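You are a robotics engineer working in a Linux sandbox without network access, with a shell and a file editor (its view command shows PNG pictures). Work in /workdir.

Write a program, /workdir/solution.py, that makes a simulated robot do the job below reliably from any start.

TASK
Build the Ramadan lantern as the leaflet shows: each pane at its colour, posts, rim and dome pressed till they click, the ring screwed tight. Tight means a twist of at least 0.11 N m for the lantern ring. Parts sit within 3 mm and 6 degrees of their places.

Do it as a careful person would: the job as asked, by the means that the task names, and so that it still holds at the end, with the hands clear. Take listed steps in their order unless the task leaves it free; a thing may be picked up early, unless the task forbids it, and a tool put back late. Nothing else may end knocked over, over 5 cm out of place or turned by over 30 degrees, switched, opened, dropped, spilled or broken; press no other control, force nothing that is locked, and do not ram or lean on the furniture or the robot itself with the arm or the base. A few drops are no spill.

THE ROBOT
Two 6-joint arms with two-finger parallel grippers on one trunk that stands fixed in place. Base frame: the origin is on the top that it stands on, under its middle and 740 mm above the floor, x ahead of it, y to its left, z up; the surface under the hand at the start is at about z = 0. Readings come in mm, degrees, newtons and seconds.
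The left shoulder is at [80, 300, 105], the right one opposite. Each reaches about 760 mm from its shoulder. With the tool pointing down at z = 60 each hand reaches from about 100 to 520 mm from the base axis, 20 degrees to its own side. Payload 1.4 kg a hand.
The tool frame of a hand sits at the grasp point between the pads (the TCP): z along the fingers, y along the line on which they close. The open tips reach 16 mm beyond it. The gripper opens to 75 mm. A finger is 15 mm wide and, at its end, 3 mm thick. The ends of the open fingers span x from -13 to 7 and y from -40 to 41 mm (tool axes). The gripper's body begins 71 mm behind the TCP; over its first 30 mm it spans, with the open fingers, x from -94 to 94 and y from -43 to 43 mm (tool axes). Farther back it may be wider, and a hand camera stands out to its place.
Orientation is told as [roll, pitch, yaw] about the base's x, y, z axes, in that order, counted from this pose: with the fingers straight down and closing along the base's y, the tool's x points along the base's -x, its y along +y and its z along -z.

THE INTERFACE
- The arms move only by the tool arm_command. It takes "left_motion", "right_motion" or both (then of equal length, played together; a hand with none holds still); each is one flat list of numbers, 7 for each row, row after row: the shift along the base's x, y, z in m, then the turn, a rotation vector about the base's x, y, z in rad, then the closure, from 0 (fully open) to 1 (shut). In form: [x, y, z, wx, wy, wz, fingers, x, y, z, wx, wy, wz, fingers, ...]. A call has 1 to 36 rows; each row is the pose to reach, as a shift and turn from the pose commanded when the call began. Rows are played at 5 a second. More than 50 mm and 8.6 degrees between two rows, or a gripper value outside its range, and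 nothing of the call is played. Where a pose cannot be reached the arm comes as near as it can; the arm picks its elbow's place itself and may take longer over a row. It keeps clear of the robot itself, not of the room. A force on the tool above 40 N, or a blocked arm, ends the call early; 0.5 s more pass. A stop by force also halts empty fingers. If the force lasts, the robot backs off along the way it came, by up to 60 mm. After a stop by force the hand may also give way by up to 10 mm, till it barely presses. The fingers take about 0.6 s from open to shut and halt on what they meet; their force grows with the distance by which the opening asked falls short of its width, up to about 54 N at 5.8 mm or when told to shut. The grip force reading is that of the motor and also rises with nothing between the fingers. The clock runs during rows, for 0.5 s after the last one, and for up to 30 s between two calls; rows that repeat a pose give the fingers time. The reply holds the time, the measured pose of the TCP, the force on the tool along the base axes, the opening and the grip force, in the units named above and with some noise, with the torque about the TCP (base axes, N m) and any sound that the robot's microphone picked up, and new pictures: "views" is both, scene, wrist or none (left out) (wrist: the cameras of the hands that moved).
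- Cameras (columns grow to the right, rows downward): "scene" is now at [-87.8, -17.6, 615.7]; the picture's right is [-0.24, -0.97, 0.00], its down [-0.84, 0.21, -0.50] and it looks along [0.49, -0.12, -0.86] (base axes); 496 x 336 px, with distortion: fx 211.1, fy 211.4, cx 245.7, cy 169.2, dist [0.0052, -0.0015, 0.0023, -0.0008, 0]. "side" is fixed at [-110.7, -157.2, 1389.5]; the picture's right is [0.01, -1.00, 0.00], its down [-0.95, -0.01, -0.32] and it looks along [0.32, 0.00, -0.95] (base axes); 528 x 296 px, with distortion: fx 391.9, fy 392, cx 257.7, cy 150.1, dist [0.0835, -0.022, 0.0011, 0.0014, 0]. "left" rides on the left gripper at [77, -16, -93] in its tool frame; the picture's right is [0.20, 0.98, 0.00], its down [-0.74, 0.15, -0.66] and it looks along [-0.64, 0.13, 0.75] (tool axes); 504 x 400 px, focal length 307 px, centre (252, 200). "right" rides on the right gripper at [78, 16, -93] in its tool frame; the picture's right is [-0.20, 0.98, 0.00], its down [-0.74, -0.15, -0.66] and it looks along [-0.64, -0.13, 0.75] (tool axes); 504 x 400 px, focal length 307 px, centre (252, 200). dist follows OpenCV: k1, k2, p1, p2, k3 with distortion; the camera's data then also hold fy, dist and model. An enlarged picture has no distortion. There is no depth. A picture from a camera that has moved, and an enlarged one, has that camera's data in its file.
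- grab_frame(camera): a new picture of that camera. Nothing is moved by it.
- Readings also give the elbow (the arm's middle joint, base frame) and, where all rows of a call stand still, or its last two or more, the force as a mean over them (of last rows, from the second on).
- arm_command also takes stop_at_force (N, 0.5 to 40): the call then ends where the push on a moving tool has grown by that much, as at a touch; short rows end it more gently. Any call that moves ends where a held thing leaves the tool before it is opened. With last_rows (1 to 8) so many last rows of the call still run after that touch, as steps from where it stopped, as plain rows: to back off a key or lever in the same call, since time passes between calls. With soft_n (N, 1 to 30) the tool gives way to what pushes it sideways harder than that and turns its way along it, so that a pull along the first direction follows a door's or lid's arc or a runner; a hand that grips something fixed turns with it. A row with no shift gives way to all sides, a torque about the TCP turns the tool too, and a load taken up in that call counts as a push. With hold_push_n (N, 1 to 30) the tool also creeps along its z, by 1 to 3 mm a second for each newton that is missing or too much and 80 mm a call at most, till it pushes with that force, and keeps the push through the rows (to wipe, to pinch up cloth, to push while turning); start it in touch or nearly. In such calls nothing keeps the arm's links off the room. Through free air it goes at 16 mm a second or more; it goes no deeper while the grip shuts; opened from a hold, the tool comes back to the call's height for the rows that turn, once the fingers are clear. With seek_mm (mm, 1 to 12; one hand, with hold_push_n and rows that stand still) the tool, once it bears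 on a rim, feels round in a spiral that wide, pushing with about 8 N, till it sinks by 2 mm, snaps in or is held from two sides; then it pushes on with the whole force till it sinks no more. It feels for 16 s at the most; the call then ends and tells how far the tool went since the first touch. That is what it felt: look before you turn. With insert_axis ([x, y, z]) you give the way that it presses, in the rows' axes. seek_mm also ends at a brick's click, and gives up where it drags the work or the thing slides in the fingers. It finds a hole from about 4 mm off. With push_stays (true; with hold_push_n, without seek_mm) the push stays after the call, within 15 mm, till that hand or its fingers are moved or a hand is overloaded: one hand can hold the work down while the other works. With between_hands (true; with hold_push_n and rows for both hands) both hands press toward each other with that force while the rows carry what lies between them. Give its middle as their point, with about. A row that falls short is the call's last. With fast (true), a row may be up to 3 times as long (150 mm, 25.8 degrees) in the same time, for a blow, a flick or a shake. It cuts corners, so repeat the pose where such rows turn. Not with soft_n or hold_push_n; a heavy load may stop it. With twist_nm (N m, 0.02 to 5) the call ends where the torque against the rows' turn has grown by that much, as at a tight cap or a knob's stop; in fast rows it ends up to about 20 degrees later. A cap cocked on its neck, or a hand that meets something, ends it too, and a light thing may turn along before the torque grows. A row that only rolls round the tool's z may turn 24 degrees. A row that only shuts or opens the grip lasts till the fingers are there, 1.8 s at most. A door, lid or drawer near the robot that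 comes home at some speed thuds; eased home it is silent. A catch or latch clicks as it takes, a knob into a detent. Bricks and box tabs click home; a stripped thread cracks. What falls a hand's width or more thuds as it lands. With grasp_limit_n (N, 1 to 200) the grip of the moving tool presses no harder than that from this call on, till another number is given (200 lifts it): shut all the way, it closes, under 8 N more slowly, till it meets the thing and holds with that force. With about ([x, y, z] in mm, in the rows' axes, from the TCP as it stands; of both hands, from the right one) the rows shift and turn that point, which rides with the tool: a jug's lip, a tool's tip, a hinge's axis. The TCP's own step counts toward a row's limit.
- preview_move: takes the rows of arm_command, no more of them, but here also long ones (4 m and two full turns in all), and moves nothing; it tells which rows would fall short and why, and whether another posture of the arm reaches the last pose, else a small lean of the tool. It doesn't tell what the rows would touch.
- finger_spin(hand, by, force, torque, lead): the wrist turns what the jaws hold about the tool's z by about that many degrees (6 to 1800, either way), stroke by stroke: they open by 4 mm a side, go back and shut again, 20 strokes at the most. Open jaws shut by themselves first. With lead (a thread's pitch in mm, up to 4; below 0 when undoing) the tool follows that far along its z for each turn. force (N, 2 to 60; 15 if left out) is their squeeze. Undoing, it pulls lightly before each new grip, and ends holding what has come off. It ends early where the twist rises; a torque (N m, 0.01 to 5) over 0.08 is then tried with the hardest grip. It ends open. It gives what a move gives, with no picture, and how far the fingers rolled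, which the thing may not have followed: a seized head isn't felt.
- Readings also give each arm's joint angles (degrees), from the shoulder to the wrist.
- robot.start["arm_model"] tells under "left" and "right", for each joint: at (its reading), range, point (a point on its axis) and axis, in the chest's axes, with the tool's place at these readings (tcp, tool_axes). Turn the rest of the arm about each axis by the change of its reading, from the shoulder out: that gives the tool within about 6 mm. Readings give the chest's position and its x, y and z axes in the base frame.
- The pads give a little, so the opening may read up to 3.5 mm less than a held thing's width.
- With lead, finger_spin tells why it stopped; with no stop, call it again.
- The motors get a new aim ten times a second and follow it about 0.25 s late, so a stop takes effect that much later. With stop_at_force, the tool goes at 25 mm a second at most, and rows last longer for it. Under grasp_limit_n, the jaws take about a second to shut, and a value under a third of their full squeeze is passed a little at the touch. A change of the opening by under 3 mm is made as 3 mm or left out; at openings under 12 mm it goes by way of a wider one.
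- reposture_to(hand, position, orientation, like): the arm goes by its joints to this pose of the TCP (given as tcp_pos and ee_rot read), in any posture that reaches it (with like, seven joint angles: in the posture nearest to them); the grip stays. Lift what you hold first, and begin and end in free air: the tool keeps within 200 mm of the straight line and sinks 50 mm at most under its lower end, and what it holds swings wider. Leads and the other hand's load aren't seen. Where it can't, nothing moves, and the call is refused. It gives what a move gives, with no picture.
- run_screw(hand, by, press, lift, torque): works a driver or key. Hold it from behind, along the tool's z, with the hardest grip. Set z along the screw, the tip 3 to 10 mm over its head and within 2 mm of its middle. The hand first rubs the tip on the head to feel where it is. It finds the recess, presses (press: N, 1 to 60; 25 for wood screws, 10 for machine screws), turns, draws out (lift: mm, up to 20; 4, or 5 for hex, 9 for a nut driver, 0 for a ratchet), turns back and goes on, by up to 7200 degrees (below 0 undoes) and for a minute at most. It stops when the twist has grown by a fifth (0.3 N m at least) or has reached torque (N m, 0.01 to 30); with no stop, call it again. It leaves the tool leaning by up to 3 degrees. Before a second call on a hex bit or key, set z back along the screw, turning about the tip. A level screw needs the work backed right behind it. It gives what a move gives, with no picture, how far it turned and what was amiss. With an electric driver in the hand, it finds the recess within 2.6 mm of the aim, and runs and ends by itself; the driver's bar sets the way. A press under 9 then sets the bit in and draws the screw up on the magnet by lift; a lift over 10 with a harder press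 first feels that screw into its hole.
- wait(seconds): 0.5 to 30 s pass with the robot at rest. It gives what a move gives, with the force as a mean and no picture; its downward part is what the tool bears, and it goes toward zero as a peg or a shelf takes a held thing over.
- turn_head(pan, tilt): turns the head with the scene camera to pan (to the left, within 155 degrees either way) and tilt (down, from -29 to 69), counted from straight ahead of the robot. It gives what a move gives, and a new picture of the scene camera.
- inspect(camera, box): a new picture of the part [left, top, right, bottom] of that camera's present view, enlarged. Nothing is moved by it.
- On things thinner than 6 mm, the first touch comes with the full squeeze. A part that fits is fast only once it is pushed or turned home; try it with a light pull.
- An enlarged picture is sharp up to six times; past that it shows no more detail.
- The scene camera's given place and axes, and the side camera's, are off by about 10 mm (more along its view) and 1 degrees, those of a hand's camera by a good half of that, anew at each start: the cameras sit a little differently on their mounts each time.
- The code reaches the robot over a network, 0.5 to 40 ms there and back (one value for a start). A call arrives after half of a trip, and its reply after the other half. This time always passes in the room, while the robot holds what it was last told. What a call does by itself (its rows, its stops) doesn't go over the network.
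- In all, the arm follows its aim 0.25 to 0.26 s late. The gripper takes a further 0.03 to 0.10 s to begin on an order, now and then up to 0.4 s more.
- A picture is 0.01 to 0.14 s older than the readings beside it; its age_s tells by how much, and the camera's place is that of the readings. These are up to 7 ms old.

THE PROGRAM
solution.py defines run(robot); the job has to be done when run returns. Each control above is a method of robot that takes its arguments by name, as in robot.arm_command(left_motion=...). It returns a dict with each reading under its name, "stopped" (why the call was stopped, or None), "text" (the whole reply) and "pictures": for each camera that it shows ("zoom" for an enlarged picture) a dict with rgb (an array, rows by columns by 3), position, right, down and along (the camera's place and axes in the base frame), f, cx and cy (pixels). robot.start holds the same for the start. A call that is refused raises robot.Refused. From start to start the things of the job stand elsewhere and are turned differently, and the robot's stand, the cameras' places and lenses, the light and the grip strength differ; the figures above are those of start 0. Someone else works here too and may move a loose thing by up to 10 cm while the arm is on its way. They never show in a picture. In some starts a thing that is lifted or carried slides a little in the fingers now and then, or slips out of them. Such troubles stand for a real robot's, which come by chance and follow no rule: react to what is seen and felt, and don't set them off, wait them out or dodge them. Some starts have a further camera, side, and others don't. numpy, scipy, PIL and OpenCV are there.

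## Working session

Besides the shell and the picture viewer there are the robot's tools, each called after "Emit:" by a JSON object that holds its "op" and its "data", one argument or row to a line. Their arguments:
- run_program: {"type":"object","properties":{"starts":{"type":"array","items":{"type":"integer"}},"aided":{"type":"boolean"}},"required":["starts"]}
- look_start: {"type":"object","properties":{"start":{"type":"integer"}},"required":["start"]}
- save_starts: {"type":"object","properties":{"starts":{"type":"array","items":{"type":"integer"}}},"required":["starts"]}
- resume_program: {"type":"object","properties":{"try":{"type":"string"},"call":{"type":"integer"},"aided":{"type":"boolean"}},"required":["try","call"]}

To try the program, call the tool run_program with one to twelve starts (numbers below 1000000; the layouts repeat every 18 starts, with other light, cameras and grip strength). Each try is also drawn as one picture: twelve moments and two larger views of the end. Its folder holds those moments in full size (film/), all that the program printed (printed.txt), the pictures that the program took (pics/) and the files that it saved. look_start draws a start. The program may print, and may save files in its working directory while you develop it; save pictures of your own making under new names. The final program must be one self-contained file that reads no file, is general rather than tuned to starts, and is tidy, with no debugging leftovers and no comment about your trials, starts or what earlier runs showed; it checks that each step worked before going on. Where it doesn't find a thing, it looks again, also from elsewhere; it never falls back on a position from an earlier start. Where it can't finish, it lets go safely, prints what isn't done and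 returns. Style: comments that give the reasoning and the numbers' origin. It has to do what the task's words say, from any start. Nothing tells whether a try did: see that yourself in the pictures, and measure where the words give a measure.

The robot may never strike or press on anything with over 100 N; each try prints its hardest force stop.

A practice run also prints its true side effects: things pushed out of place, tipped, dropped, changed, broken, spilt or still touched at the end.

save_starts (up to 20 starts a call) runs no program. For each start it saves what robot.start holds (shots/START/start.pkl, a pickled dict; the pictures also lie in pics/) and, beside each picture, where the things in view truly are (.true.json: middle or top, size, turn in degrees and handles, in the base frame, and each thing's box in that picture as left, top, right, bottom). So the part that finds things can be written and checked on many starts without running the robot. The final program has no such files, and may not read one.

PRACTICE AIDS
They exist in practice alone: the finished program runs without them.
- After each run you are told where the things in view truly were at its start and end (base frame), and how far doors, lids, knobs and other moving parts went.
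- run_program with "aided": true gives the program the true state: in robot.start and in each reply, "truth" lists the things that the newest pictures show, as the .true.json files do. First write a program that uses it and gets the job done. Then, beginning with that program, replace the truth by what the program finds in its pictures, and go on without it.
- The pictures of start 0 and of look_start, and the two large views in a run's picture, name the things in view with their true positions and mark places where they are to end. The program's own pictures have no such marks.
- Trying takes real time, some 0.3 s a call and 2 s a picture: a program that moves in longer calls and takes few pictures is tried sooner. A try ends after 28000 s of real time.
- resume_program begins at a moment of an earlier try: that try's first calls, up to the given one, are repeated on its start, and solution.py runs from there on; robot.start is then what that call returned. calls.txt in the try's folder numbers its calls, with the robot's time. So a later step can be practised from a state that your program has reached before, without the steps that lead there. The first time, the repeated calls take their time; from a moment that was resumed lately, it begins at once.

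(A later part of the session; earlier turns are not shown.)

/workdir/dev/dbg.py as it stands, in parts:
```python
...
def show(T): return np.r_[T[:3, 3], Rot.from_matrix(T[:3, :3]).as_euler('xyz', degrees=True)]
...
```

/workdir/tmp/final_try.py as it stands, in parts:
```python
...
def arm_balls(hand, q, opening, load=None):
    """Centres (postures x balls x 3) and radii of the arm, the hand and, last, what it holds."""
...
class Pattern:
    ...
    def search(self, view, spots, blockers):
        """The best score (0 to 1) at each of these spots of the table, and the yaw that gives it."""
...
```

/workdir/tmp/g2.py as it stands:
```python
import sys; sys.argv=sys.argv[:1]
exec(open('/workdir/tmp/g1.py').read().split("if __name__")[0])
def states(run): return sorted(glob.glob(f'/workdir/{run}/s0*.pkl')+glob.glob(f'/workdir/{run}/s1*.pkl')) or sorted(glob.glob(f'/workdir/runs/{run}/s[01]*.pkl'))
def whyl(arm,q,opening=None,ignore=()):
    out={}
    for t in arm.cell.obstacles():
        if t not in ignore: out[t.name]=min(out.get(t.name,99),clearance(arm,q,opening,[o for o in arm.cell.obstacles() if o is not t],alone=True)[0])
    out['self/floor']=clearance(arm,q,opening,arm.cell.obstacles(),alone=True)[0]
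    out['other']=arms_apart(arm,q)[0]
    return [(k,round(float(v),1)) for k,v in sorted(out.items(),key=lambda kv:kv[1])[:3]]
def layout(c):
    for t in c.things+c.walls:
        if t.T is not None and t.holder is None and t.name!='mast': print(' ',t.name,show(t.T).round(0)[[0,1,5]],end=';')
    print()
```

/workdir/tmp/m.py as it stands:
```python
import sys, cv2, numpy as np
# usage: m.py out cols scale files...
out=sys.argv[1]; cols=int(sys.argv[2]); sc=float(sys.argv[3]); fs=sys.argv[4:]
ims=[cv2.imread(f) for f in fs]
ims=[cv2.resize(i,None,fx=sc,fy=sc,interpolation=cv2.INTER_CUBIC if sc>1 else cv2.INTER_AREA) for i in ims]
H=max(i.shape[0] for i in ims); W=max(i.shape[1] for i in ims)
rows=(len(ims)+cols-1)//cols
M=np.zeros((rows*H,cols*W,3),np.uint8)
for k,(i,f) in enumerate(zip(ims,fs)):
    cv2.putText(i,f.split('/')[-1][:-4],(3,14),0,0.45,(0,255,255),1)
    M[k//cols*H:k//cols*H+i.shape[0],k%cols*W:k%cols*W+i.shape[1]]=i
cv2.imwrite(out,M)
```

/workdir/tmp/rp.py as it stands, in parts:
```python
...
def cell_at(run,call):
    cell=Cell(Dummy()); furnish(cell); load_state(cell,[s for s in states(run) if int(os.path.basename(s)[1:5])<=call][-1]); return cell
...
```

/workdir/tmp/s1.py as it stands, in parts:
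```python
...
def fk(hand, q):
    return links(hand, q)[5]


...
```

```bash
cd /workdir && cat > tmp/k2.py <<'E'
exec(open('/workdir/tmp/g2.py').read())
for run,call in (('043_start1010',200),('043_start1019',200),('043_start1020',200),('043_start1021',200)):
    c=cell_at(run,call)
    for a in c.arms.values():
        for q in a.balked:
            a.width=75; C,r=arm_balls(a.hand,q,75); C=C[0]
            g=np.hypot(C[:,0]+10,C[:,1])-r; k=np.argmin(g)
            print(run[-4:],a.hand,q.round(),show(fk(a.hand,q)).round(),whyl(a,q),'ball',k,C[k].round(),r[k],g[k].round())
E
python3 tmp/k2.py; grep -B4 -A3 "out of reach" runs/043_start1020/log.txt | cut -c1-150
```

```text
1010 right [ 84. -48. 157.  17. -21.   0.] [ 143.  -74.   85. -159.   53.  -96.] [('mast', 26.9), ('base', 26.9), ('candle', 26.9)] ball 127 [ 73. -50. 172.] 12.0 85.0
1019 right [ 84. -38. 153.  18. -24. -13.] [ 143.  -62.   77. -170.   51. -114.] [('other', 4.8), ('rim', 44.7), ('mast', 45.0)] ball 129 [ 80. -49. 142.] 12.0 90.0
1020 right [ 85. -49. 158.  18. -21.  -1.] [ 138.  -76.   85. -160.   54.  -96.] [('other', -33.9), ('mast', 23.5), ('base', 23.5)] ball 127 [ 68. -54. 173.] 12.0 83.0
1021 left [-113.  -23.  141.   60.   23.   54.] [ 33. 154.  44. 168.  20. 119.] [('mast', 14.0), ('base', 14.0), ('candle', 14.0)] ball 13 [-26.  95. 213.] 39.0 58.0
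c143 calib right base [186 10.1 1.6 0.2 -0.5 53.6] 0.94 348 [183.1 7.1 53.5] #57@143
c143 route 22.00 100 5 3 
c145 calib right base [185.4 11.8 1.9 0.4 -0.3 53.4] 0.87 321 [183 8.2 53.5] #58@145
c145 route 22.00 100 17 4 
c146   TEXT ["right hand out of reach, approached as far as the arm can: row 22 (row 22: the arm would meet the robot's body; short by 12.0 mm and 1.0
c146 route 22.00 100 2 3 
c148 calib right base [183.8 10.6 -2.4 -0.2 0.2 52.7] 0.78 221 [183.1 9 53.4] #59@148
c148 calibrated [-0.8 -2.8 -2.4 -0.5 1.6 0.2] [0.6 -0.5 1 0.1 -1.5 4.6] [-0.8 -0.4 -0.3 0.7 2.1 -3.3] 
```

```bash
cd /workdir && R=runs/043_start1014; grep -n "TROUBLE" $R/log.txt | cut -c1-220; awk '/held thing left/{f=1} f' $R/log.txt | grep -v "route\|pull \|candidate" | head -24 | cut -c1-170; ls $R/s0*.pkl | tail -n 4
```

```text
843:c689 TROUBLE post the left arm fell short: stopped in row 8 (left hand): the held thing left the tool; the commanded pose is now the measured one follow:983 < line:1025 < press:1841 < <genexpr>:2191 < set_post:2191 <
857:c715 TROUBLE post no hand can take the post make_room:2094 < fetch:2156 < set_post:2189 < set_part:2478 < guarded:2597 
868:c727 TROUBLE post no hand can take the post make_room:2094 < fetch:2156 < set_post:2189 < set_part:2478 < guarded:2597 
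879:c739 TROUBLE post no hand can take the post make_room:2094 < fetch:2156 < set_post:2189 < set_part:2478 < guarded:2597 
890:c751 TROUBLE post no hand can take the post make_room:2094 < fetch:2156 < set_post:2189 < set_part:2478 < guarded:2597 
c689   TEXT ['stopped in row 8 (left hand): the held thing left the tool; the commanded pose is now the measured one'] 
c689 TROUBLE post the left arm fell short: stopped in row 8 (left hand): the held thing left the tool; the commanded pose is now the measured one follow:983 < line:1025 <
c689 ===== set_part post 1 1034.80 
c703 see right post [16.8 56.2 -8.9 167.7 88.4 -99.3] [14.4 49 36.3 34.3 1.4 0.8] 0.83 72 #312@703
c704 see scene base [189.9 6.5 -0.1 0.2 -0.2 -127.9] [-1.11 -1.97 -1.11 0.37 -0.5 0.05] 0.79 331 #313@704
c705 see scene post [27.3 46.8 4.5 -122.6 89.9 -32.6] [1 -0.4 2.2 3 0 -0.1] 0.70 69 #314@705
c706 see scene rim [309.1 307 -3.9 0.2 0.2 0.5] [-0.3 -2.1 -1.3 -0.4 -0.3 0.3] 0.95 187 #315@706
c707 see scene dome [256.4 -383 0 0 0 -35.9] [0 0 0 0 0 0.] 0.00 0 #316@707
c708 see scene crown [368.4 -336 0 0 0 -36.9] [0 0 0 0 0 0.] 0.00 0 #317@708
c709 see scene ring [276.5 -525.6 13.3 -102 -0 63.9] [0 0 0 0 0 -0.] 0.00 0 #318@709
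c713 see left post [20.8 38.1 5.7 -15.4 89.9 73.4] [-0.2 6.6 -6.1 4.1 -0.1 -0.] 0.72 96 #319@713
c715 see left post [20.4 36.6 6.5 -14 89.8 74.5] [-0.78 0.43 -1.55 0.34 -0.15 -0.04] 0.80 107 #320@715
c715 TROUBLE post no hand can take the post make_room:2094 < fetch:2156 < set_post:2189 < set_part:2478 < guarded:2597 
c715 ===== set_part post 2 1068.60 
c717 see left post [21.9 38.6 7.3 -18.8 89.8 70.2] [-0.8 -1.5 2.1 -0.5 0.1 0.] 0.78 107 #321@717
c718 see scene base [189.4 7.1 0.8 0.1 -0.2 -127.6] [-1.2 -2.8 -0.2 0.3 -0.4 0.3] 0.72 129 #322@718
c719 see scene post [26.8 40.1 6.8 -36.6 89.8 53.4] [0.6 -5 1.5 -0.9 0 -0.1] 0.87 85 #323@719
c720 see scene rim [309.3 309.1 -2.5 0.7 0.5 0.2] [0 0 0 -0 0 0.] 0.00 0 #324@720
c721 see scene dome [257 -383.8 -1.1 -0.3 0.4 -35.9] [0.97 -0.33 -1.12 -0.34 0.36 0.02] 0.97 226 #325@721
c722 see scene crown [368.3 -335.7 0.4 -0 -0.1 -36.9] [-0.22 0.22 0.41 -0 -0.12 0.] 1.00 45 #326@722
c723 see scene ring [276.9 -525.2 13.5 -101.9 0 64.7] [0.51 -0.15 -0.15 0.07 -0.8 -0.13] 0.62 145 #327@723
c725 see left post [21.6 39.8 7.1 -17.7 89.8 71.4] [0.24 0.32 1.17 -0.04 -0.02 -0.] 0.75 102 #328@725
c727 see left post [22.5 40.2 7.4 -41.9 89.9 47.2] [-0.29 -0.93 0.49 -0.07 0.15 0.03] 0.74 102 #329@727
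c727 TROUBLE post no hand can take the post make_room:2094 < fetch:2156 < set_post:2189 < set_part:2478 < guarded:2597 
runs/043_start1014/s0717_post.pkl
runs/043_start1014/s0729_post.pkl
runs/043_start1014/s0741_post.pkl
runs/043_start1014/s0751_end.pkl
```

```bash
cd /workdir && R=runs/043_start1019; grep -E "^c6(1[5-9]|2[0-9]|3[0-6])" $R/log.txt | grep -v "held\|far\|lantern \[\| #[0-9@]*$" | cut -c1-170; echo; R=runs/043_start1023; grep -B8 -A6 TROUBLE $R/log.txt | grep -v "held\|far\|lantern \[\|  #[0-9@]*$" | cut -c1-200; echo;  R=runs/043_start1022; grep -B22 -A36 TROUBLE $R/log.txt | grep -v "held\|far\|lantern \[\|  #[0-9@]*$" | cut -c1-170
```

```text
c618 rub 1.60 3.46 [-2.3 0.9 -3.8 0.2 0.3 0.2] [1.1 -0.8 2.3] 
c619 press 4 False [-2 1.2 4.4 0.6 -0.5 0.2] [0.3 -0.9 8.6] 3.10 
c620 press 12 False [0.6 2 6.6 0.8 -1.7 0.2] [-1.2 1 14.4] 3.10 
c623 press 18 False [0.5 -0.9 2.5 0.7 -1.6 0.7] [0.5 -0.2 20.] 3.10 
c626   TEXT ['stopped in row 7 (left hand): the force on the tool passed its limit at 40 N (the readings are from after the stop); the commanded pose is now the measured 
c626 TROUBLE post the left arm fell short: stopped in row 7 (left hand): the force on the tool passed its limit at 40 N (the readings are from after the stop); the comman
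c626 ===== set_part post 1 921.50 
c632 route 22.00 100 2 3 
c633 watch 0 82 [0.36 0.04 -0.93] 1.23 1.00 

c814 pulled 0.08 [-0.5 0.2 6.6 0 0.4 -25.] [1.2 -1.8 -5.4] 
c816 TROUBLE ring the left arm cannot follow a straight line there line:1024 < let_go:1661 < leave:1882 < set_ring:2290 < set_part:2478 < guarded:2597 
c816 ===== set_part ring 1 1267.30 
c817 see scene base [190.8 7.6 -1.3 -0.4 0.3 -6.2] [1.3 2.1 -0.1 -0.1 -0 -0.1] 0.86 302 #366@817
c818 route 5.50 100 9 3 

c679 collar 4 False [-2.2 0.6 -4.4 0.2 -0.7 -0.3] -4.85 [1.2 -0.2 6.5] 74.70 
c680 collar 12 False [-2.9 1.2 -4.3 0.3 -1.2 -0.4] -5.02 [1.3 0.4 14.2] 74.40 
c681 collar 19 False [-2.6 1.6 -4.5 0.3 -1.5 -0.5] -5.16 [1.7 1.5 20.9] 74.40 
c682 collar 25 False [-2.1 2.9 -3.3 -0 -1.5 -0.4] -3.91 [2.5 0.8 25.3] 74.40 
c683 collar 30 False [-2.4 3.8 -0.8 -0.5 -1.6 -0.3] -1.60 [2.9 1.2 28.7] 74.10 
c684 collar 34 False [-3.3 5.1 -0.8 -1 -2.1 -0.2] -1.93 [3.6 1.5 34.4] 74.10 
c689 LEFT rim [-0.7 -0.3 2.7 -0 0.6 -0.2] 0.91 481 
c689 TROUBLE rim the rim has not clicked confirm:1877 < set_rim:2231 < set_part:2478 < guarded:2597 
c689 ===== set_part rim 1 1002.20 
c690 see scene base [209.5 25.2 -1.6 -0.2 0.2 -4.1] [0.01 0.75 -0.93 -0.17 -0.01 -0.14] 0.83 143 #311@690
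c691 route 22.00 100 8 3 
c694 LEFT rim [-0.97 -1.31 1.86 0.29 -1.21 -0.39] 0.80 309 
c695 see scene base [209.9 25.3 -2.4 -0.1 0.1 -4.] [-0.5 3.2 -0.9 -0 0.1 -0.1] 0.87 167 #314@695
c696 see scene dome [207.6 -317.4 -1.7 -0.4 0.4 -33.5] [-0 -2.1 -1.7 -0.4 0.4 -0.2] 0.94 250 #315@696
c697 see scene crown [304.7 -519 0.5 -0 -0.2 -53.9] [-1.3 -2.5 0.5 -0 -0.2 0.] 1.00 55 #316@697
c698 see scene ring [311.9 -472.2 12.4 -101.9 0.1 13.1] [-2 1.2 -0.9 0.1 0.2 0.1] 0.58 140 #317@698
c700 see right rim [210.4 24.7 123 -0 0.2 -64.4] [-1.1 2.4 2.2 -0.2 1.5 -0.1] 0.95 237 #318@700
c700 grasp rim right [1.1 -36 24.9 180 20 180.] [59.5 9.3 89.3 61.5 -1.2 -3.7] 
c703 see right rim [209.8 24.6 122.4 0.4 -0 56.] [-0.43 0.4 -0.6 0.25 0.04 0.45] 0.92 182 #319@703
c705 see right rim [209.4 24.3 122.5 0.5 -0.1 55.7] [-0.44 0.17 0.09 0.06 -0.05 -0.3] 0.97 221 #320@705
c706 at grasp [-0.67 0.28 0.45 -0.01 -0.19 -0.06] 
c707 closed 2.10 60.40 
c708 lifted 2.10 
c709 watch 0 19 [0.5 0.03 -0.86] 1.39 1.00 
c716 hover 3.02 [1.5 1 2.3 -0.4 -0.5 0.3] 
```

```bash
cd /workdir && R=runs/043_start1019; grep -E "^c6(0[6-9]|1|2[0-9]|3|4)" $R/log.txt | grep -v "far\|lantern \[\| #[0-9@]*$\|route\|held -*[0-9]*[1-9] " | cut -c1-150 | head -34; echo; R=runs/043_start1014; grep -E "^c6([5-8])" $R/log.txt | grep -v "far\|lantern \[\|  #[0-9@]*$\|route\|held -*[0-9]*[1-9] " | cut -c1-150 | tail -n 28
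```

```text
c606 held 0 [-0.54 0 0.56] [-0.12 0.36 0.05] 0.76 70 rel [28.5 -49.7 40.3 0.3 0.3 30.] 
c608 hover 1.12 [0.76 -0.35 0.05 -0.4 -0.26 -0.12] 
c609 peck [0 0.] 3.23 [-0.4 -2.3 -2.8 -0.4 -0.1 0.] [1.2 -1 3.8] 
c610 press 4 False [0.7 -2.6 5.2 0.1 -1.1 0.1] [0 0.2 7.7] 3.10 
c611 press 12 False [3.3 -2 7.4 0.8 -2.5 0.3] [0.8 0.2 18.3] 3.10 
c613 held 0 [0.13 0.01 -0.11] [-0.08 0.17 0.03] 0.80 70 rel [27.9 -51.6 35.3 0.4 -2.1 30.3] 
c614 press 18 False [-2.5 -2 3.3 1.1 -2.6 0.3] [-0.5 1.7 21.2] 3.10 
c616 held 0 [-0.16 -0.01 -0.24] [-0.35 -0.27 0.14] 0.76 67 rel [27.6 -51.9 35.8 1.3 -3.1 30.] 
c618 rub 1.60 3.46 [-2.3 0.9 -3.8 0.2 0.3 0.2] [1.1 -0.8 2.3] 
c619 press 4 False [-2 1.2 4.4 0.6 -0.5 0.2] [0.3 -0.9 8.6] 3.10 
c620 press 12 False [0.6 2 6.6 0.8 -1.7 0.2] [-1.2 1 14.4] 3.10 
c622 held 0 [-0.2 0.03 0.78] [0.48 0.53 -0.22] 0.81 65 rel [29.6 -48.7 34.8 0.5 -1.2 30.8] 
c623 press 18 False [0.5 -0.9 2.5 0.7 -1.6 0.7] [0.5 -0.2 20.] 3.10 
c625 held 0 [0.28 -0.02 -0.31] [-0.08 0.23 0.04] 0.81 68 rel [27.6 -50.5 35.8 0.4 -1.4 30.1] 
c626   TEXT ['stopped in row 7 (left hand): the force on the tool passed its limit at 40 N (the readings are from after the stop); the commanded pose 
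c626 TROUBLE post the left arm fell short: stopped in row 7 (left hand): the force on the tool passed its limit at 40 N (the readings are from after t
c626 ===== set_part post 1 921.50 
c633 watch 0 82 [0.36 0.04 -0.93] 1.23 1.00 
c635 held 0 [-2.1 0.2 0.8] [0.5 -2.8 -0.2] 0.38 45 rel [44.7 -64.9 40.8 -0.9 -2 14.6] 
c638 held 0 [0.43 -0.14 -0.02] [-0.13 0.37 0.03] 0.85 57 rel [28.9 -50.8 41.3 -0.5 0.6 15.6] 
c640 hover 2.13 [0.39 -0.06 0.6 -0.02 -0.29 -0.16] 
c641 peck [0 0.] 0.10 [0.11 -1.16 -0.11 0.12 0.02 -0.16] [1.9 -1.2 5.] 
c642 rub 1.60 0.11 [-0.13 0.42 -0.1 0.31 -0.45 -0.11] [0 -1.8 2.6] 
c643 rub 3.20 0.02 [1.6 -0.44 -0.04 0.43 -0.34 -0.] [-0.2 -1.6 3.4] 
c647 held 0 [0.5 -0.08 -0.31] [0.05 -0.03 -0.01] 0.93 66 rel [29.6 -49.7 45.5 0.3 -0.3 14.6] 
c649 hover 4.75 [-1.74 -1.31 -1.87 -0.32 0.32 -0.09] 

c650 hover 3.56 [-0.14 -0.27 0.28 0.08 0.09 -0.2] 
c652 held 0 [0.8 -0.04 0.5] [-0.11 1.73 0.04] 0.76 73 rel [-29.3 -51.7 40.8 0.2 1.7 59.7] 
c654 hover 1.44 [0.57 0.23 0.55 -0.01 -0.17 0.46] 
c655 peck [0 0.] 1.94 [-1.3 -0.4 -3.4 -0.1 0.2 0.2] [-0.3 -0.3 2.9] 
c656 press 4 False [-0.3 -0.2 4.9 -0 -0.7 0.1] [-0.2 -0.9 7.7] 2.80 
c657 press 12 False [1.3 0.1 6.1 0.1 -2 -0.1] [-1.2 -0.3 16.9] 2.80 
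c659 held 0 [0.05 -0.1 0.57] [-0.04 0.48 0.03] 0.89 91 rel [-28.8 -51 36.2 0 -1.4 60.1] 
c661 rub 1.60 3.19 [-1.9 -0.4 -4 0.1 0.3 0.2] [-0.1 -0.6 2.6] 
c662 press 4 False [-0.8 -0.1 4.4 0.1 -0.5 0.1] [0 -1.4 8.5] 3.10 
c663 press 12 False [1 0.2 5.5 0.2 -1.8 0.1] [-0.5 -0.7 16.5] 3.10 
c665 held 0 [0.36 -0.02 0.78] [-0.02 1.23 0.01] 0.96 97 rel [-28.4 -50.4 35.3 0.2 -0.6 60.1] 
c666 press 18 False [-4.1 0.2 1.5 0.3 -0.8 -0.] [-0.2 0.5 20.1] 3.10 
c668 held 0 [0.07 -0.02 0.1] [0.01 -0.16 -0.01] 0.89 88 rel [-28.5 -50.6 35.2 0.1 -1.6 60.2] 
c669 press 25 False [-2.2 0.6 5.4 0.2 -2.5 0.] [-1.6 0.2 29.7] 3.10 
c671 rub 3.20 0.98 [-0.14 -1.15 -1.81 -0.1 -0.5 -0.17] [-0.8 -1.7 2.7] 
c675 held 0 [0.46 0.01 -0.16] [-0.11 0.8 0.05] 0.76 80 rel [-29.8 -51.3 38 0.3 1.4 59.7] 
c676 hover 4.30 [-0.12 -0.29 -0.4 -0.06 -0.06 0.08] 
c678 held 0 [0.89 -0.18 0.89] [-0.15 1.91 0.09] 0.70 76 rel [-29.3 -52.5 40.9 0 1.5 60.4] 
c680 hover 1.28 [0.19 0.58 -0.65 0.05 0.08 0.06] 
c681 peck [0 0.] 2.65 [-0.2 -0.8 -3.2 0.1 -0.3 -0.1] [1 -0.6 1.] 
c682 press 4 False [-0.1 -1.6 4.8 0.2 -1 -0.3] [0.3 0.2 6.5] 3.10 
c683 press 12 False [1.7 -1.4 6 0.7 -1.8 -0.6] [0.4 -0.2 16.4] 3.10 
c685 held 0 [-0.13 -0.02 0.31] [-0.05 -0.2 0.03] 0.81 83 rel [-26.5 -50.5 34.6 0.4 -1.7 59.6] 
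c686 press 18 False [-4.1 -2.4 2 0.8 -1.8 -0.7] [-1 0.2 20.3] 3.10 
c688 held 0 [-0.61 0.05 -0.49] [-0.46 -1.01 0.19] 0.83 83 rel [-26.7 -51.1 35.3 1.2 -3.3 59.5] 
c689   TEXT ['stopped in row 8 (left hand): the held thing left the tool; the commanded pose is now the measured one'] 
c689 TROUBLE post the left arm fell short: stopped in row 8 (left hand): the held thing left the tool; the commanded pose is now the measured one foll
c689 ===== set_part post 1 1034.80 
```

```bash
cd /workdir && cat > tmp/pp.py <<'E'
import glob,re,sys
for d in sorted(glob.glob('/workdir/runs/%s_start*'%sys.argv[1])):
    out=[];cur=None
    for l in open(d+'/log.txt'):
        m=re.match(r'c\d+ ===== set_part (.*) (\d) ',l)
        if m:
            cur=m[1]; 
            if cur in('post','rim','dome'): out.append('|'+cur[0].upper()*(cur!='post'))
        m=re.match(r'c\d+ grasp post (\w)\w+ \[.*?\] \[(.*?)\]',l)
        if m and cur=='post': out.append(m[1])
        m=re.match(r'c\d+ (press|collar) (\d+) (\w+) .*\[(\S+ \S+ \S+)\] [\d.]+ $',l)
        if m and cur in('post','rim','dome') and (m[2]!='4' or m[3]=='True'): out.append(m[2]+('*' if m[3]=='True' else ''))
    print(d[-4:],' '.join(out).replace('| ','|'))
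E
python3 tmp/pp.py '04[23]'
```

```text
rt73 |r 12* |r 12* |r 12* |r 12* |r 12* |l 12* |R 9 12 19* |D 12 20 27 34*
rt76 |r 12* |r 12* |r 12* |l 12 18 25 12* |l 12* |l 12* |R 9 12 19 25* |D 12 20 27*
rt77 |r 12* |r 12* |r 12* |r 12* |r 12* |l 12* |R 9 12 19 25* |D 12 20 27*
rt79 |r 12* |r 12 12* |r 4* |l 12 18* |l 12* |l 12* |R 9 12 19 25* |D 12 20 27*
rt80 |r 12* |r 12* |r 12* |l 12* |l 12 18 12* |l 12* |R 9 12 19 25 30* |D 12 20 27*
rt82 |r 12* |r 12* |r 12* |l 12* |l 12* |l 12* |R 9 12 19* |D 12 20 27*
rt83 |r 12 18* |r 12* |r 12* |l 12* |r 12* |r 12 18* |R 9 12 19 25* |D 12 20 27*
rt85 |r 12* |r 12* |r |l r 12 12 12* |l 12* |l 12* |l 12* |R 9 12 19 25* |D 12 20*
rt86 |r 12* |r 12* |r 12* |r 12* |r 12* |l 12* |R 9 12 19 25* |D 12 20 27*
rt87 |r 12* |r 12* |r 12* |l 12* |l 12* |l 12* |R 9 12 19 25* |D 12 20*
rt88 |r 12* |r 12* |r 12* |r 12* |l 12* |l 12* |R 9 12 19 25* |D 12 20 27 34* |D
rt89 |r 12* |r 12* |r 12* |r 12* |l 12* |l 12* |R 9 12 19 25* |D 12 20 27*
1008 |r 12* |r 12* |r 12* |r 12* |r 12* |l 12* |R 9 12 19 25 30* |D |D 12 20 27 34*
1009 |r 12* |r 12* |r 12* |r 4* |r 12* |l 12* |R 9 12 19 25* |D 12 20 27*
1010 |r 12* |r 12* |r 12* |r 4* |l 12* |l 12* |R 9 12 19 25* |D 12 20 27*
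1011 |l 12* |l 12* |l 12* |l 12* |l 12* |l 12* |R 9 12 19 25 30* |D 12 20*
1013 
1014 |r 12* |r 12* |r 12 18* |l 12* |r 12* |l 12 12 18 25 12 18 ||||
1017 |r 12* |r 12 18* |r 12* |r 12* |l 12* |l 12* |R 9 12 19* |D 12 20 27*
1019 |r 12* |r 12 12* |r 12* |l 12* |l 12 18 12 18 |12* |l 12* |R 9 12 19 25* |D 12 20 27*
1020 |r 12* |r 12* |r 12* |r 12* |l 12* |l 12* |R 9 9 9 12 19 25* |D 12 20 27*
1021 |r 4* |r 12* |r 12* |l 12* |l 12 12 18 |12 12 18 25 12 18 25 12 18 25 |12 4* |l 12* |R 9 12 19 25* |D 12 20 27*
1022 |r 12* |r 12* |r 12* |r 12* |r 12 18* |l 12* |R 9 12 19 25 30 34 |R 9 12 19 25 30 34* |D 12 20 27*
1023 |r 12* |r 12 18* |l 12* |l 12 12 18* |l 12* |l 12* |R 9 12 19* |D 12 20 27*
```

```bash
cd /workdir && R=runs/043_start1014; grep -E "^c(665|668|688) +#" $R/log.txt | tr '\n' ' '; grep -E "^c(613|616|625) +#" runs/043_start1019/log.txt | tr '\n' ' '; echo; f() { grep -E "^c$2 +#" $1/log.txt | sed -E 's/.*#([0-9]+)@.*/\1/' | while read n; do printf "%s/v%03d.jpg " $1 $n; done; }; python3 tmp/m.py tmp/a.jpg 4 0.72 $(f $R 665) $(f $R 688) $(f runs/043_start1019 613) $(f runs/043_start1019 625)
```

```text
c665    #300@664 c665    #301@665 c668    #302@667 c668    #303@668 c688    #310@687 c688    #311@688 c613    #275@612 c613    #276@613 c616    #277@615 c616    #278@616 c625    #281@624 c625    #282@625 
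```

View /workdir/tmp/a.jpg

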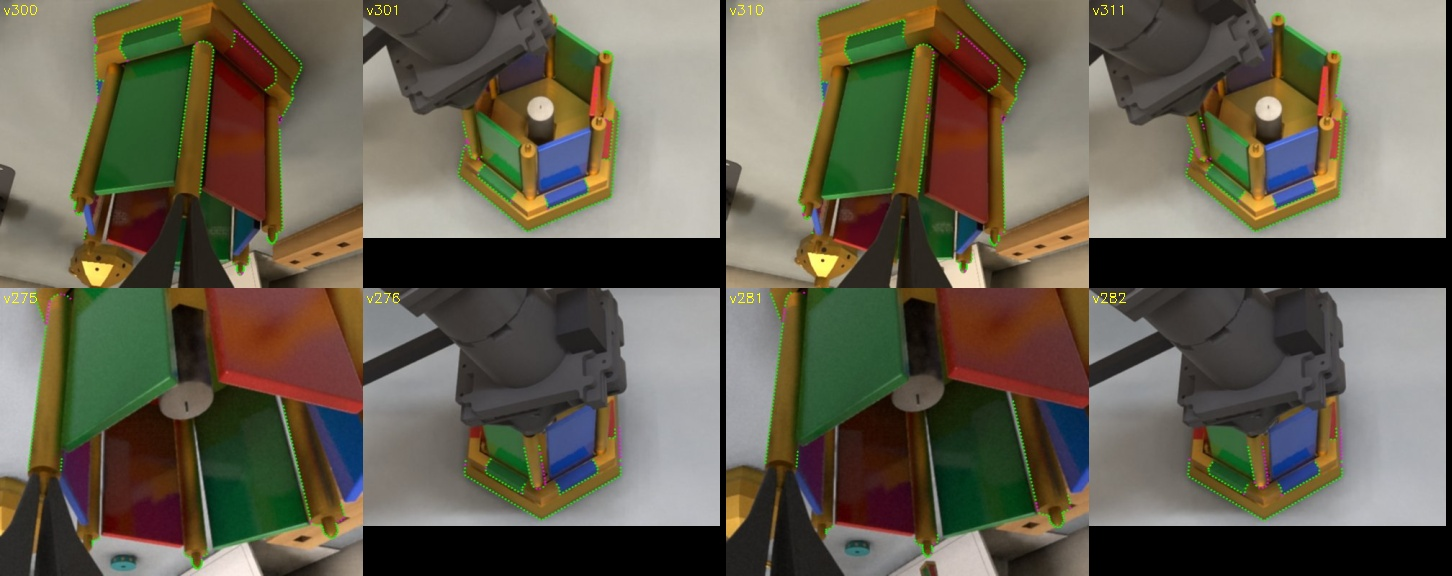

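```bash
cd /workdir && cat > tmp/pt.py <<'E'
import glob,re,sys,ast,numpy as np
for s in sys.argv[1:]:
    d='/workdir/runs/042_start'+s
    TT={int(l.split()[0]):ast.literal_eval(l[l.index('['):]) for l in open(d+'/truth.txt') if l.strip()}
    L=open(d+'/log.txt').read().split('\n'); cur=None; seg=[]
    segs=[]
    for l in L:
        m=re.match(r'c\d+ ===== set_part (.*) (\d) ',l)
        if m: seg=[]; segs.append((m[1],seg))
        seg.append(l)
    for name,seg in segs:
        if name=='post' and any(re.search('press 12 False',l) for l in seg):
            print('==',s)
            for l in seg:
                m=re.match(r'c(\d+) (held 0|press|peck|rub|LEFT)',l)
                if not m: continue
                c=int(m[1]); t=''
                if m[2] in('held 0','LEFT'):
                    for k in (c,c-1,c-2):
                        if k in TT:
                            B=[x for x in TT[k] if x[0]=='lantern base']; P=[x for x in TT[k] if x[0]=='lantern post' and x[1][2]>79.5 and B and np.hypot(*(np.array(x[1])-B[0][1])[:2])<70]
                            if P: v=np.array(P[0][1])-B[0][1]; a=(np.degrees(np.arctan2(v[1],v[0]))-B[0][2]+30)%60-30; t=' TRUE r%.1f t%.1f z%.0f %s'%(np.hypot(*v[:2])-56.4,np.radians(a)*56,P[0][1][2]-79,P[0][3]); break
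                    print('  ',c,m[2],l[l.find('rel'):] if 'rel' in l else '',t)
                else: print('  ',l[:90])
E
python3 tmp/pt.py 76 80 79 83 | cut -c1-130
```

```text
== 76
   598 held 0 rel [-36.9 66.8 41.5 1 0.4 44.8]  
   601 held 0 rel [-27.1 49.7 40.6 -0.2 -0.6 45.3]   TRUE r-1.2 t1.3 z14 [11.0, 11.0, 98.0]
   605 held 0 rel [-23.8 48 43 -0.4 0.1 45.1]   TRUE r-4.5 t-1.0 z16 [11.0, 11.0, 98.0]
   609 held 0 rel [-28.3 48.9 41.9 -0.2 -0.7 44.9]   TRUE r-0.1 t-0.4 z15 [11.0, 11.0, 98.0]
   c612 peck [0 0.] 3.64 [1 -0.2 -2.6 -0.5 -0.1 0.2] [0.1 -1.6 3.2] 
   c613 press 4 False [3.4 -2.3 5.8 -1.4 -1 0.1] [0.6 0.1 8.] 3.10 
   615 held 0 rel [-27.5 48.4 34.7 -1 -0.1 44.9]   TRUE r-0.1 t-0.4 z8 [11.0, 11.0, 98.0]
   c616 press 12 False [3.4 -3.1 6.5 -2 -1.1 -0.1] [-0.1 -0.9 14.2] 3.10 
   618 held 0 rel [-26.5 49.3 34.3 -1.7 -1.2 44.9]   TRUE r0.7 t0.1 z8 [11.0, 11.0, 98.0]
   c619 press 18 False [0.71 -0.17 1.83 -1.99 -1.44 -0.37] [0.5 -0.2 20.2] 3.10 
   621 held 0 rel [-26.3 50.3 34.7 -2.3 -2.1 44.7]   TRUE r1.6 t0.7 z8 [11.0, 11.0, 98.0]
   c622 press 25 False [2.2 2.1 4.9 -2.7 -2.7 -0.4] [-1 1.1 28.7] 3.10 
   627 held 0 rel [-26.5 48.3 41.4 -0.1 -0.3 44.8]   TRUE r-2.3 t-0.7 z15 [11.0, 11.0, 98.0]
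   c630 peck [0 0.] 2.96 [1.9 -3 -2.9 -0.4 -0.6 -0.2] [0.9 -1.4 0.7] 
   c631 press 4 False [1 -2.9 -0.7 -0.2 -0.6 -0.6] [-0.1 -0.6 4.7] 3.10 
   c632 press 12 True [6.6 -3.7 0.5 -0.3 -1.7 -0.5] [2.3 -0.3 11.5] 3.10 
   637 held 0 rel [-27.9 48.6 30.7 -0.1 -0 44.5]  
   637 LEFT  
== 80
   584 held 0 rel [-38.2 -59.2 42 0.6 1.3 -14.8]  
   587 held 0 rel [-28.6 -48.1 40.4 0.1 -0.6 -15.1]   TRUE r-0.3 t-1.0 z12 [11.0, 11.0, 98.0]
   c590 peck [0 0.] 2.00 [-2.5 -0.6 -1.6 0.1 0 -0.5] [-1.2 -0.1 3.] 
   c591 press 4 False [-2.5 0.3 5.6 0.2 -0.7 -0.5] [-0.6 0.5 8.3] 2.80 
   c592 press 12 False [-1.6 0.6 5.4 0.4 -1.9 -0.5] [-0.9 0.8 14.7] 2.80 
   594 held 0 rel [-31.4 -48.8 35.8 0 -2.1 -15.5]   TRUE r2.0 t-4.8 z8 [11.0, 11.0, 98.0]
   c595 press 18 False [-5.3 -0.1 3.4 0.1 -2.5 -0.5] [-0.9 0.7 20.9] 2.80 
   597 held 0 rel [-31.9 -48.6 36.2 0.2 -3.7 -15.5]   TRUE r3.3 t-6.5 z8 [11.0, 11.0, 98.0]
   c599 rub 1.60 -0.87 [-2.7 -1.1 1.1 -0.4 -0.4 -0.2] [-0.1 -1.3 3.6] 
   c600 rub 3.20 4.20 [0.8 -0 -4.2 -0.3 -0.2 0.] [-0.2 -0.6 0.3] 
   c601 press 4 False [1.3 -0.05 1.64 -0.28 -0.63 0.04] [-0.1 -1.2 6.6] 2.80 
   c602 press 12 True [2 -0.5 0.8 -0.3 -1 0.1] [-0.5 -2.4 11.9] 2.80 
   607 held 0 rel [-27.4 -48.6 30.3 0.3 -0.3 -14.3]  
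   607 LEFT  
== 79
   511 held 0 rel [67.8 -1.1 44.5 -0.2 1.3 90.3]   TRUE r10.1 t1.1 z14 [11.0, 11.0, 98.0]
   515 held 0 rel [56.2 -1.1 39.5 0.6 0.2 90.2]   TRUE r-0.8 t-0.3 z10 [11.0, 11.0, 98.0]
   520 held 0 rel [57.7 -0.6 40.8 0 0.1 89.8]   TRUE r-0.1 t1.8 z12 [11.0, 11.0, 98.0]
   c523 peck [0 0.] 1.54 [0.32 -0.47 -0.88 -0.1 -0.2 0.07] [0.2 1.7 3.3] 
   c524 press 4 False [4.3 -2 7.4 -0.7 -1.8 0.3] [-0.1 0 8.3] 2.70 
   527 held 0 rel [57.9 4.4 36.9 -0.5 -1.9 90.3]   TRUE r0.9 t1.9 z8 [11.0, 11.0, 98.0]
   c529 rub 1.60 0.27 [4.3 1 -1.2 0.1 -1.1 0.] [1.2 1.1 2.5] 
   c530 rub 3.20 3.69 [2.3 -1.6 -3.7 -0.2 -0.8 0.] [1.5 0.8 1.1] 
   c531 press 4 False [1.32 -1.61 -0.4 -0.37 -1.03 0.02] [0.5 0.3 3.8] 2.70 
   c532 press 12 False [2.9 -3.1 1.2 -1 -1.7 0.1] [1.5 -0.3 12.7] 2.70 
   535 held 0 rel [63.6 2 30.5 -1.9 -2.7 89.6]  
   541 held 0 rel [58.4 5.3 46 -0 -1.4 90.2]   TRUE r0.7 t4.9 z16 [11.0, 11.0, 98.0]
   546 held 0 rel [57.5 -0.3 38.4 0.3 0.4 89.9]   TRUE r0.0 t0.9 z8 [11.0, 11.0, 98.0]
   c549 peck [0 0.] 4.37 [-0.4 0.5 -5.1 0.2 0.1 0.2] [0 0.8 -0.6] 
   c550 press 4 False [0.49 -0.23 1.6 -0.07 -0.32 0.43] [-0.5 1.1 6.] 3.10 
   c551 press 12 True [2.4 -1.9 2.5 -0.4 -0.8 0.7] [0.8 0.2 13.6] 3.10 
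   557 held 0 rel [56.2 0.4 29.6 0.4 -0.4 89.5]  
   557 LEFT  
== 79
   609 held 0 rel [32.6 64.2 39.1 0.6 1.7 -30.2]  
   612 held 0 rel [27.7 50.9 40.2 0.3 0.4 -30.1]   TRUE r1.0 t2.9 z11 [11.0, 11.0, 98.0]
   c615 peck [0 0.] 1.77 [1 -1.1 -2.1 -0.3 -0.2 0.2] [0.9 -1.2 0.9] 
   c616 press 4 False [-0.27 -1.66 0.93 -0.43 -0.44 0.55] [1.3 -1 4.8] 3.10 
   c617 press 12 False [0.1 -2.2 1.3 -0.7 -0.9 0.7] [0 -1.6 11.9] 3.10 
   619 held 0 rel [27 49 30.5 -0.5 -0.6 -29.3]   TRUE r-0.6 t1.7 z1 [11.0, 11.0, 98.0]
   c620 press 18 True [-1.35 0.48 -0.08 -0.49 -0.8 0.89] [1.4 -2 18.] 3.10 
   625 held 0 rel [28.6 48.2 30.7 -0.2 -0.4 -29.2]  
   625 LEFT  
== 83
   463 held 0 rel [36.3 58.2 44.6 0.2 0.5 164.8]   TRUE r11.6 t-1.9 z13 [11.0, 11.0, 98.0]
   466 held 0 rel [29.5 49.6 41.7 -0.2 0.2 165.6]   TRUE r0.0 t-0.2 z11 [11.0, 11.0, 98.0]
   c469 peck [0 0.] 5.53 [0.3 -0.2 -5.6 -0.2 0.1 -0.1] [2.2 2.9 0.5] 
   c470 press 4 False [0.74 -0.09 1.09 -0.12 -0.01 -0.01] [0.6 0.5 4.] 2.70 
   c471 press 12 False [1.73 -0.21 1.27 -0.12 -0.33 0.16] [0.6 1.9 12.8] 2.70 
   473 held 0 rel [27.9 49.4 31.7 -0.1 -0.6 165.1]   TRUE r-0.5 t-1.1 z1 [11.0, 11.0, 98.0]
   c474 press 18 True [3.5 -1.6 0.5 -0.3 -1.3 0.1] [0.9 1.4 16.5] 2.70 
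   479 held 0 rel [27.2 49.5 29.5 0 0 165.]  
   479 LEFT  
== 83
   656 held 0 rel [-33.3 -61.2 37.4 -0.7 2.6 179.6]  
   659 held 0 rel [-23.5 -54.2 32.8 0.9 1.5 -179.5]   TRUE r3.0 t6.0 z3 [11.0, 11.0, 98.0]
   663 held 0 rel [-24.1 -53.4 37.7 1.3 0.8 -179.6]   TRUE r1.6 t5.7 z8 [11.0, 11.0, 98.0]
   667 held 0 rel [-26.1 -48.2 39.3 -0.4 0.3 179.6]   TRUE r-0.6 t2.5 z9 [11.0, 11.0, 98.0]
   c670 peck [0 0.] 7.92 [-1.2 0.1 -7.9 -0.2 0.4 0.2] [1.1 2.7 0.9] 
   c671 press 4 False [-0.27 0.99 0.72 -0.16 0.2 0.26] [1.4 1.4 4.1] 2.70 
   c672 press 12 False [-0.1 2.1 1.5 -0.2 0.1 0.3] [0.3 0.7 12.2] 2.70 
   674 held 0 rel [-26.3 -48.6 31.2 -0.8 0.6 180.]   TRUE r0.2 t2.0 z1 [11.0, 11.0, 98.0]
   c675 press 18 True [0.7 -2.3 0 -1.2 0.2 -0.3] [3.4 2.2 16.3] 2.70 
   680 held 0 rel [-29.3 -47.9 30.5 -0.1 -0.7 -179.7]  
   680 LEFT  
```

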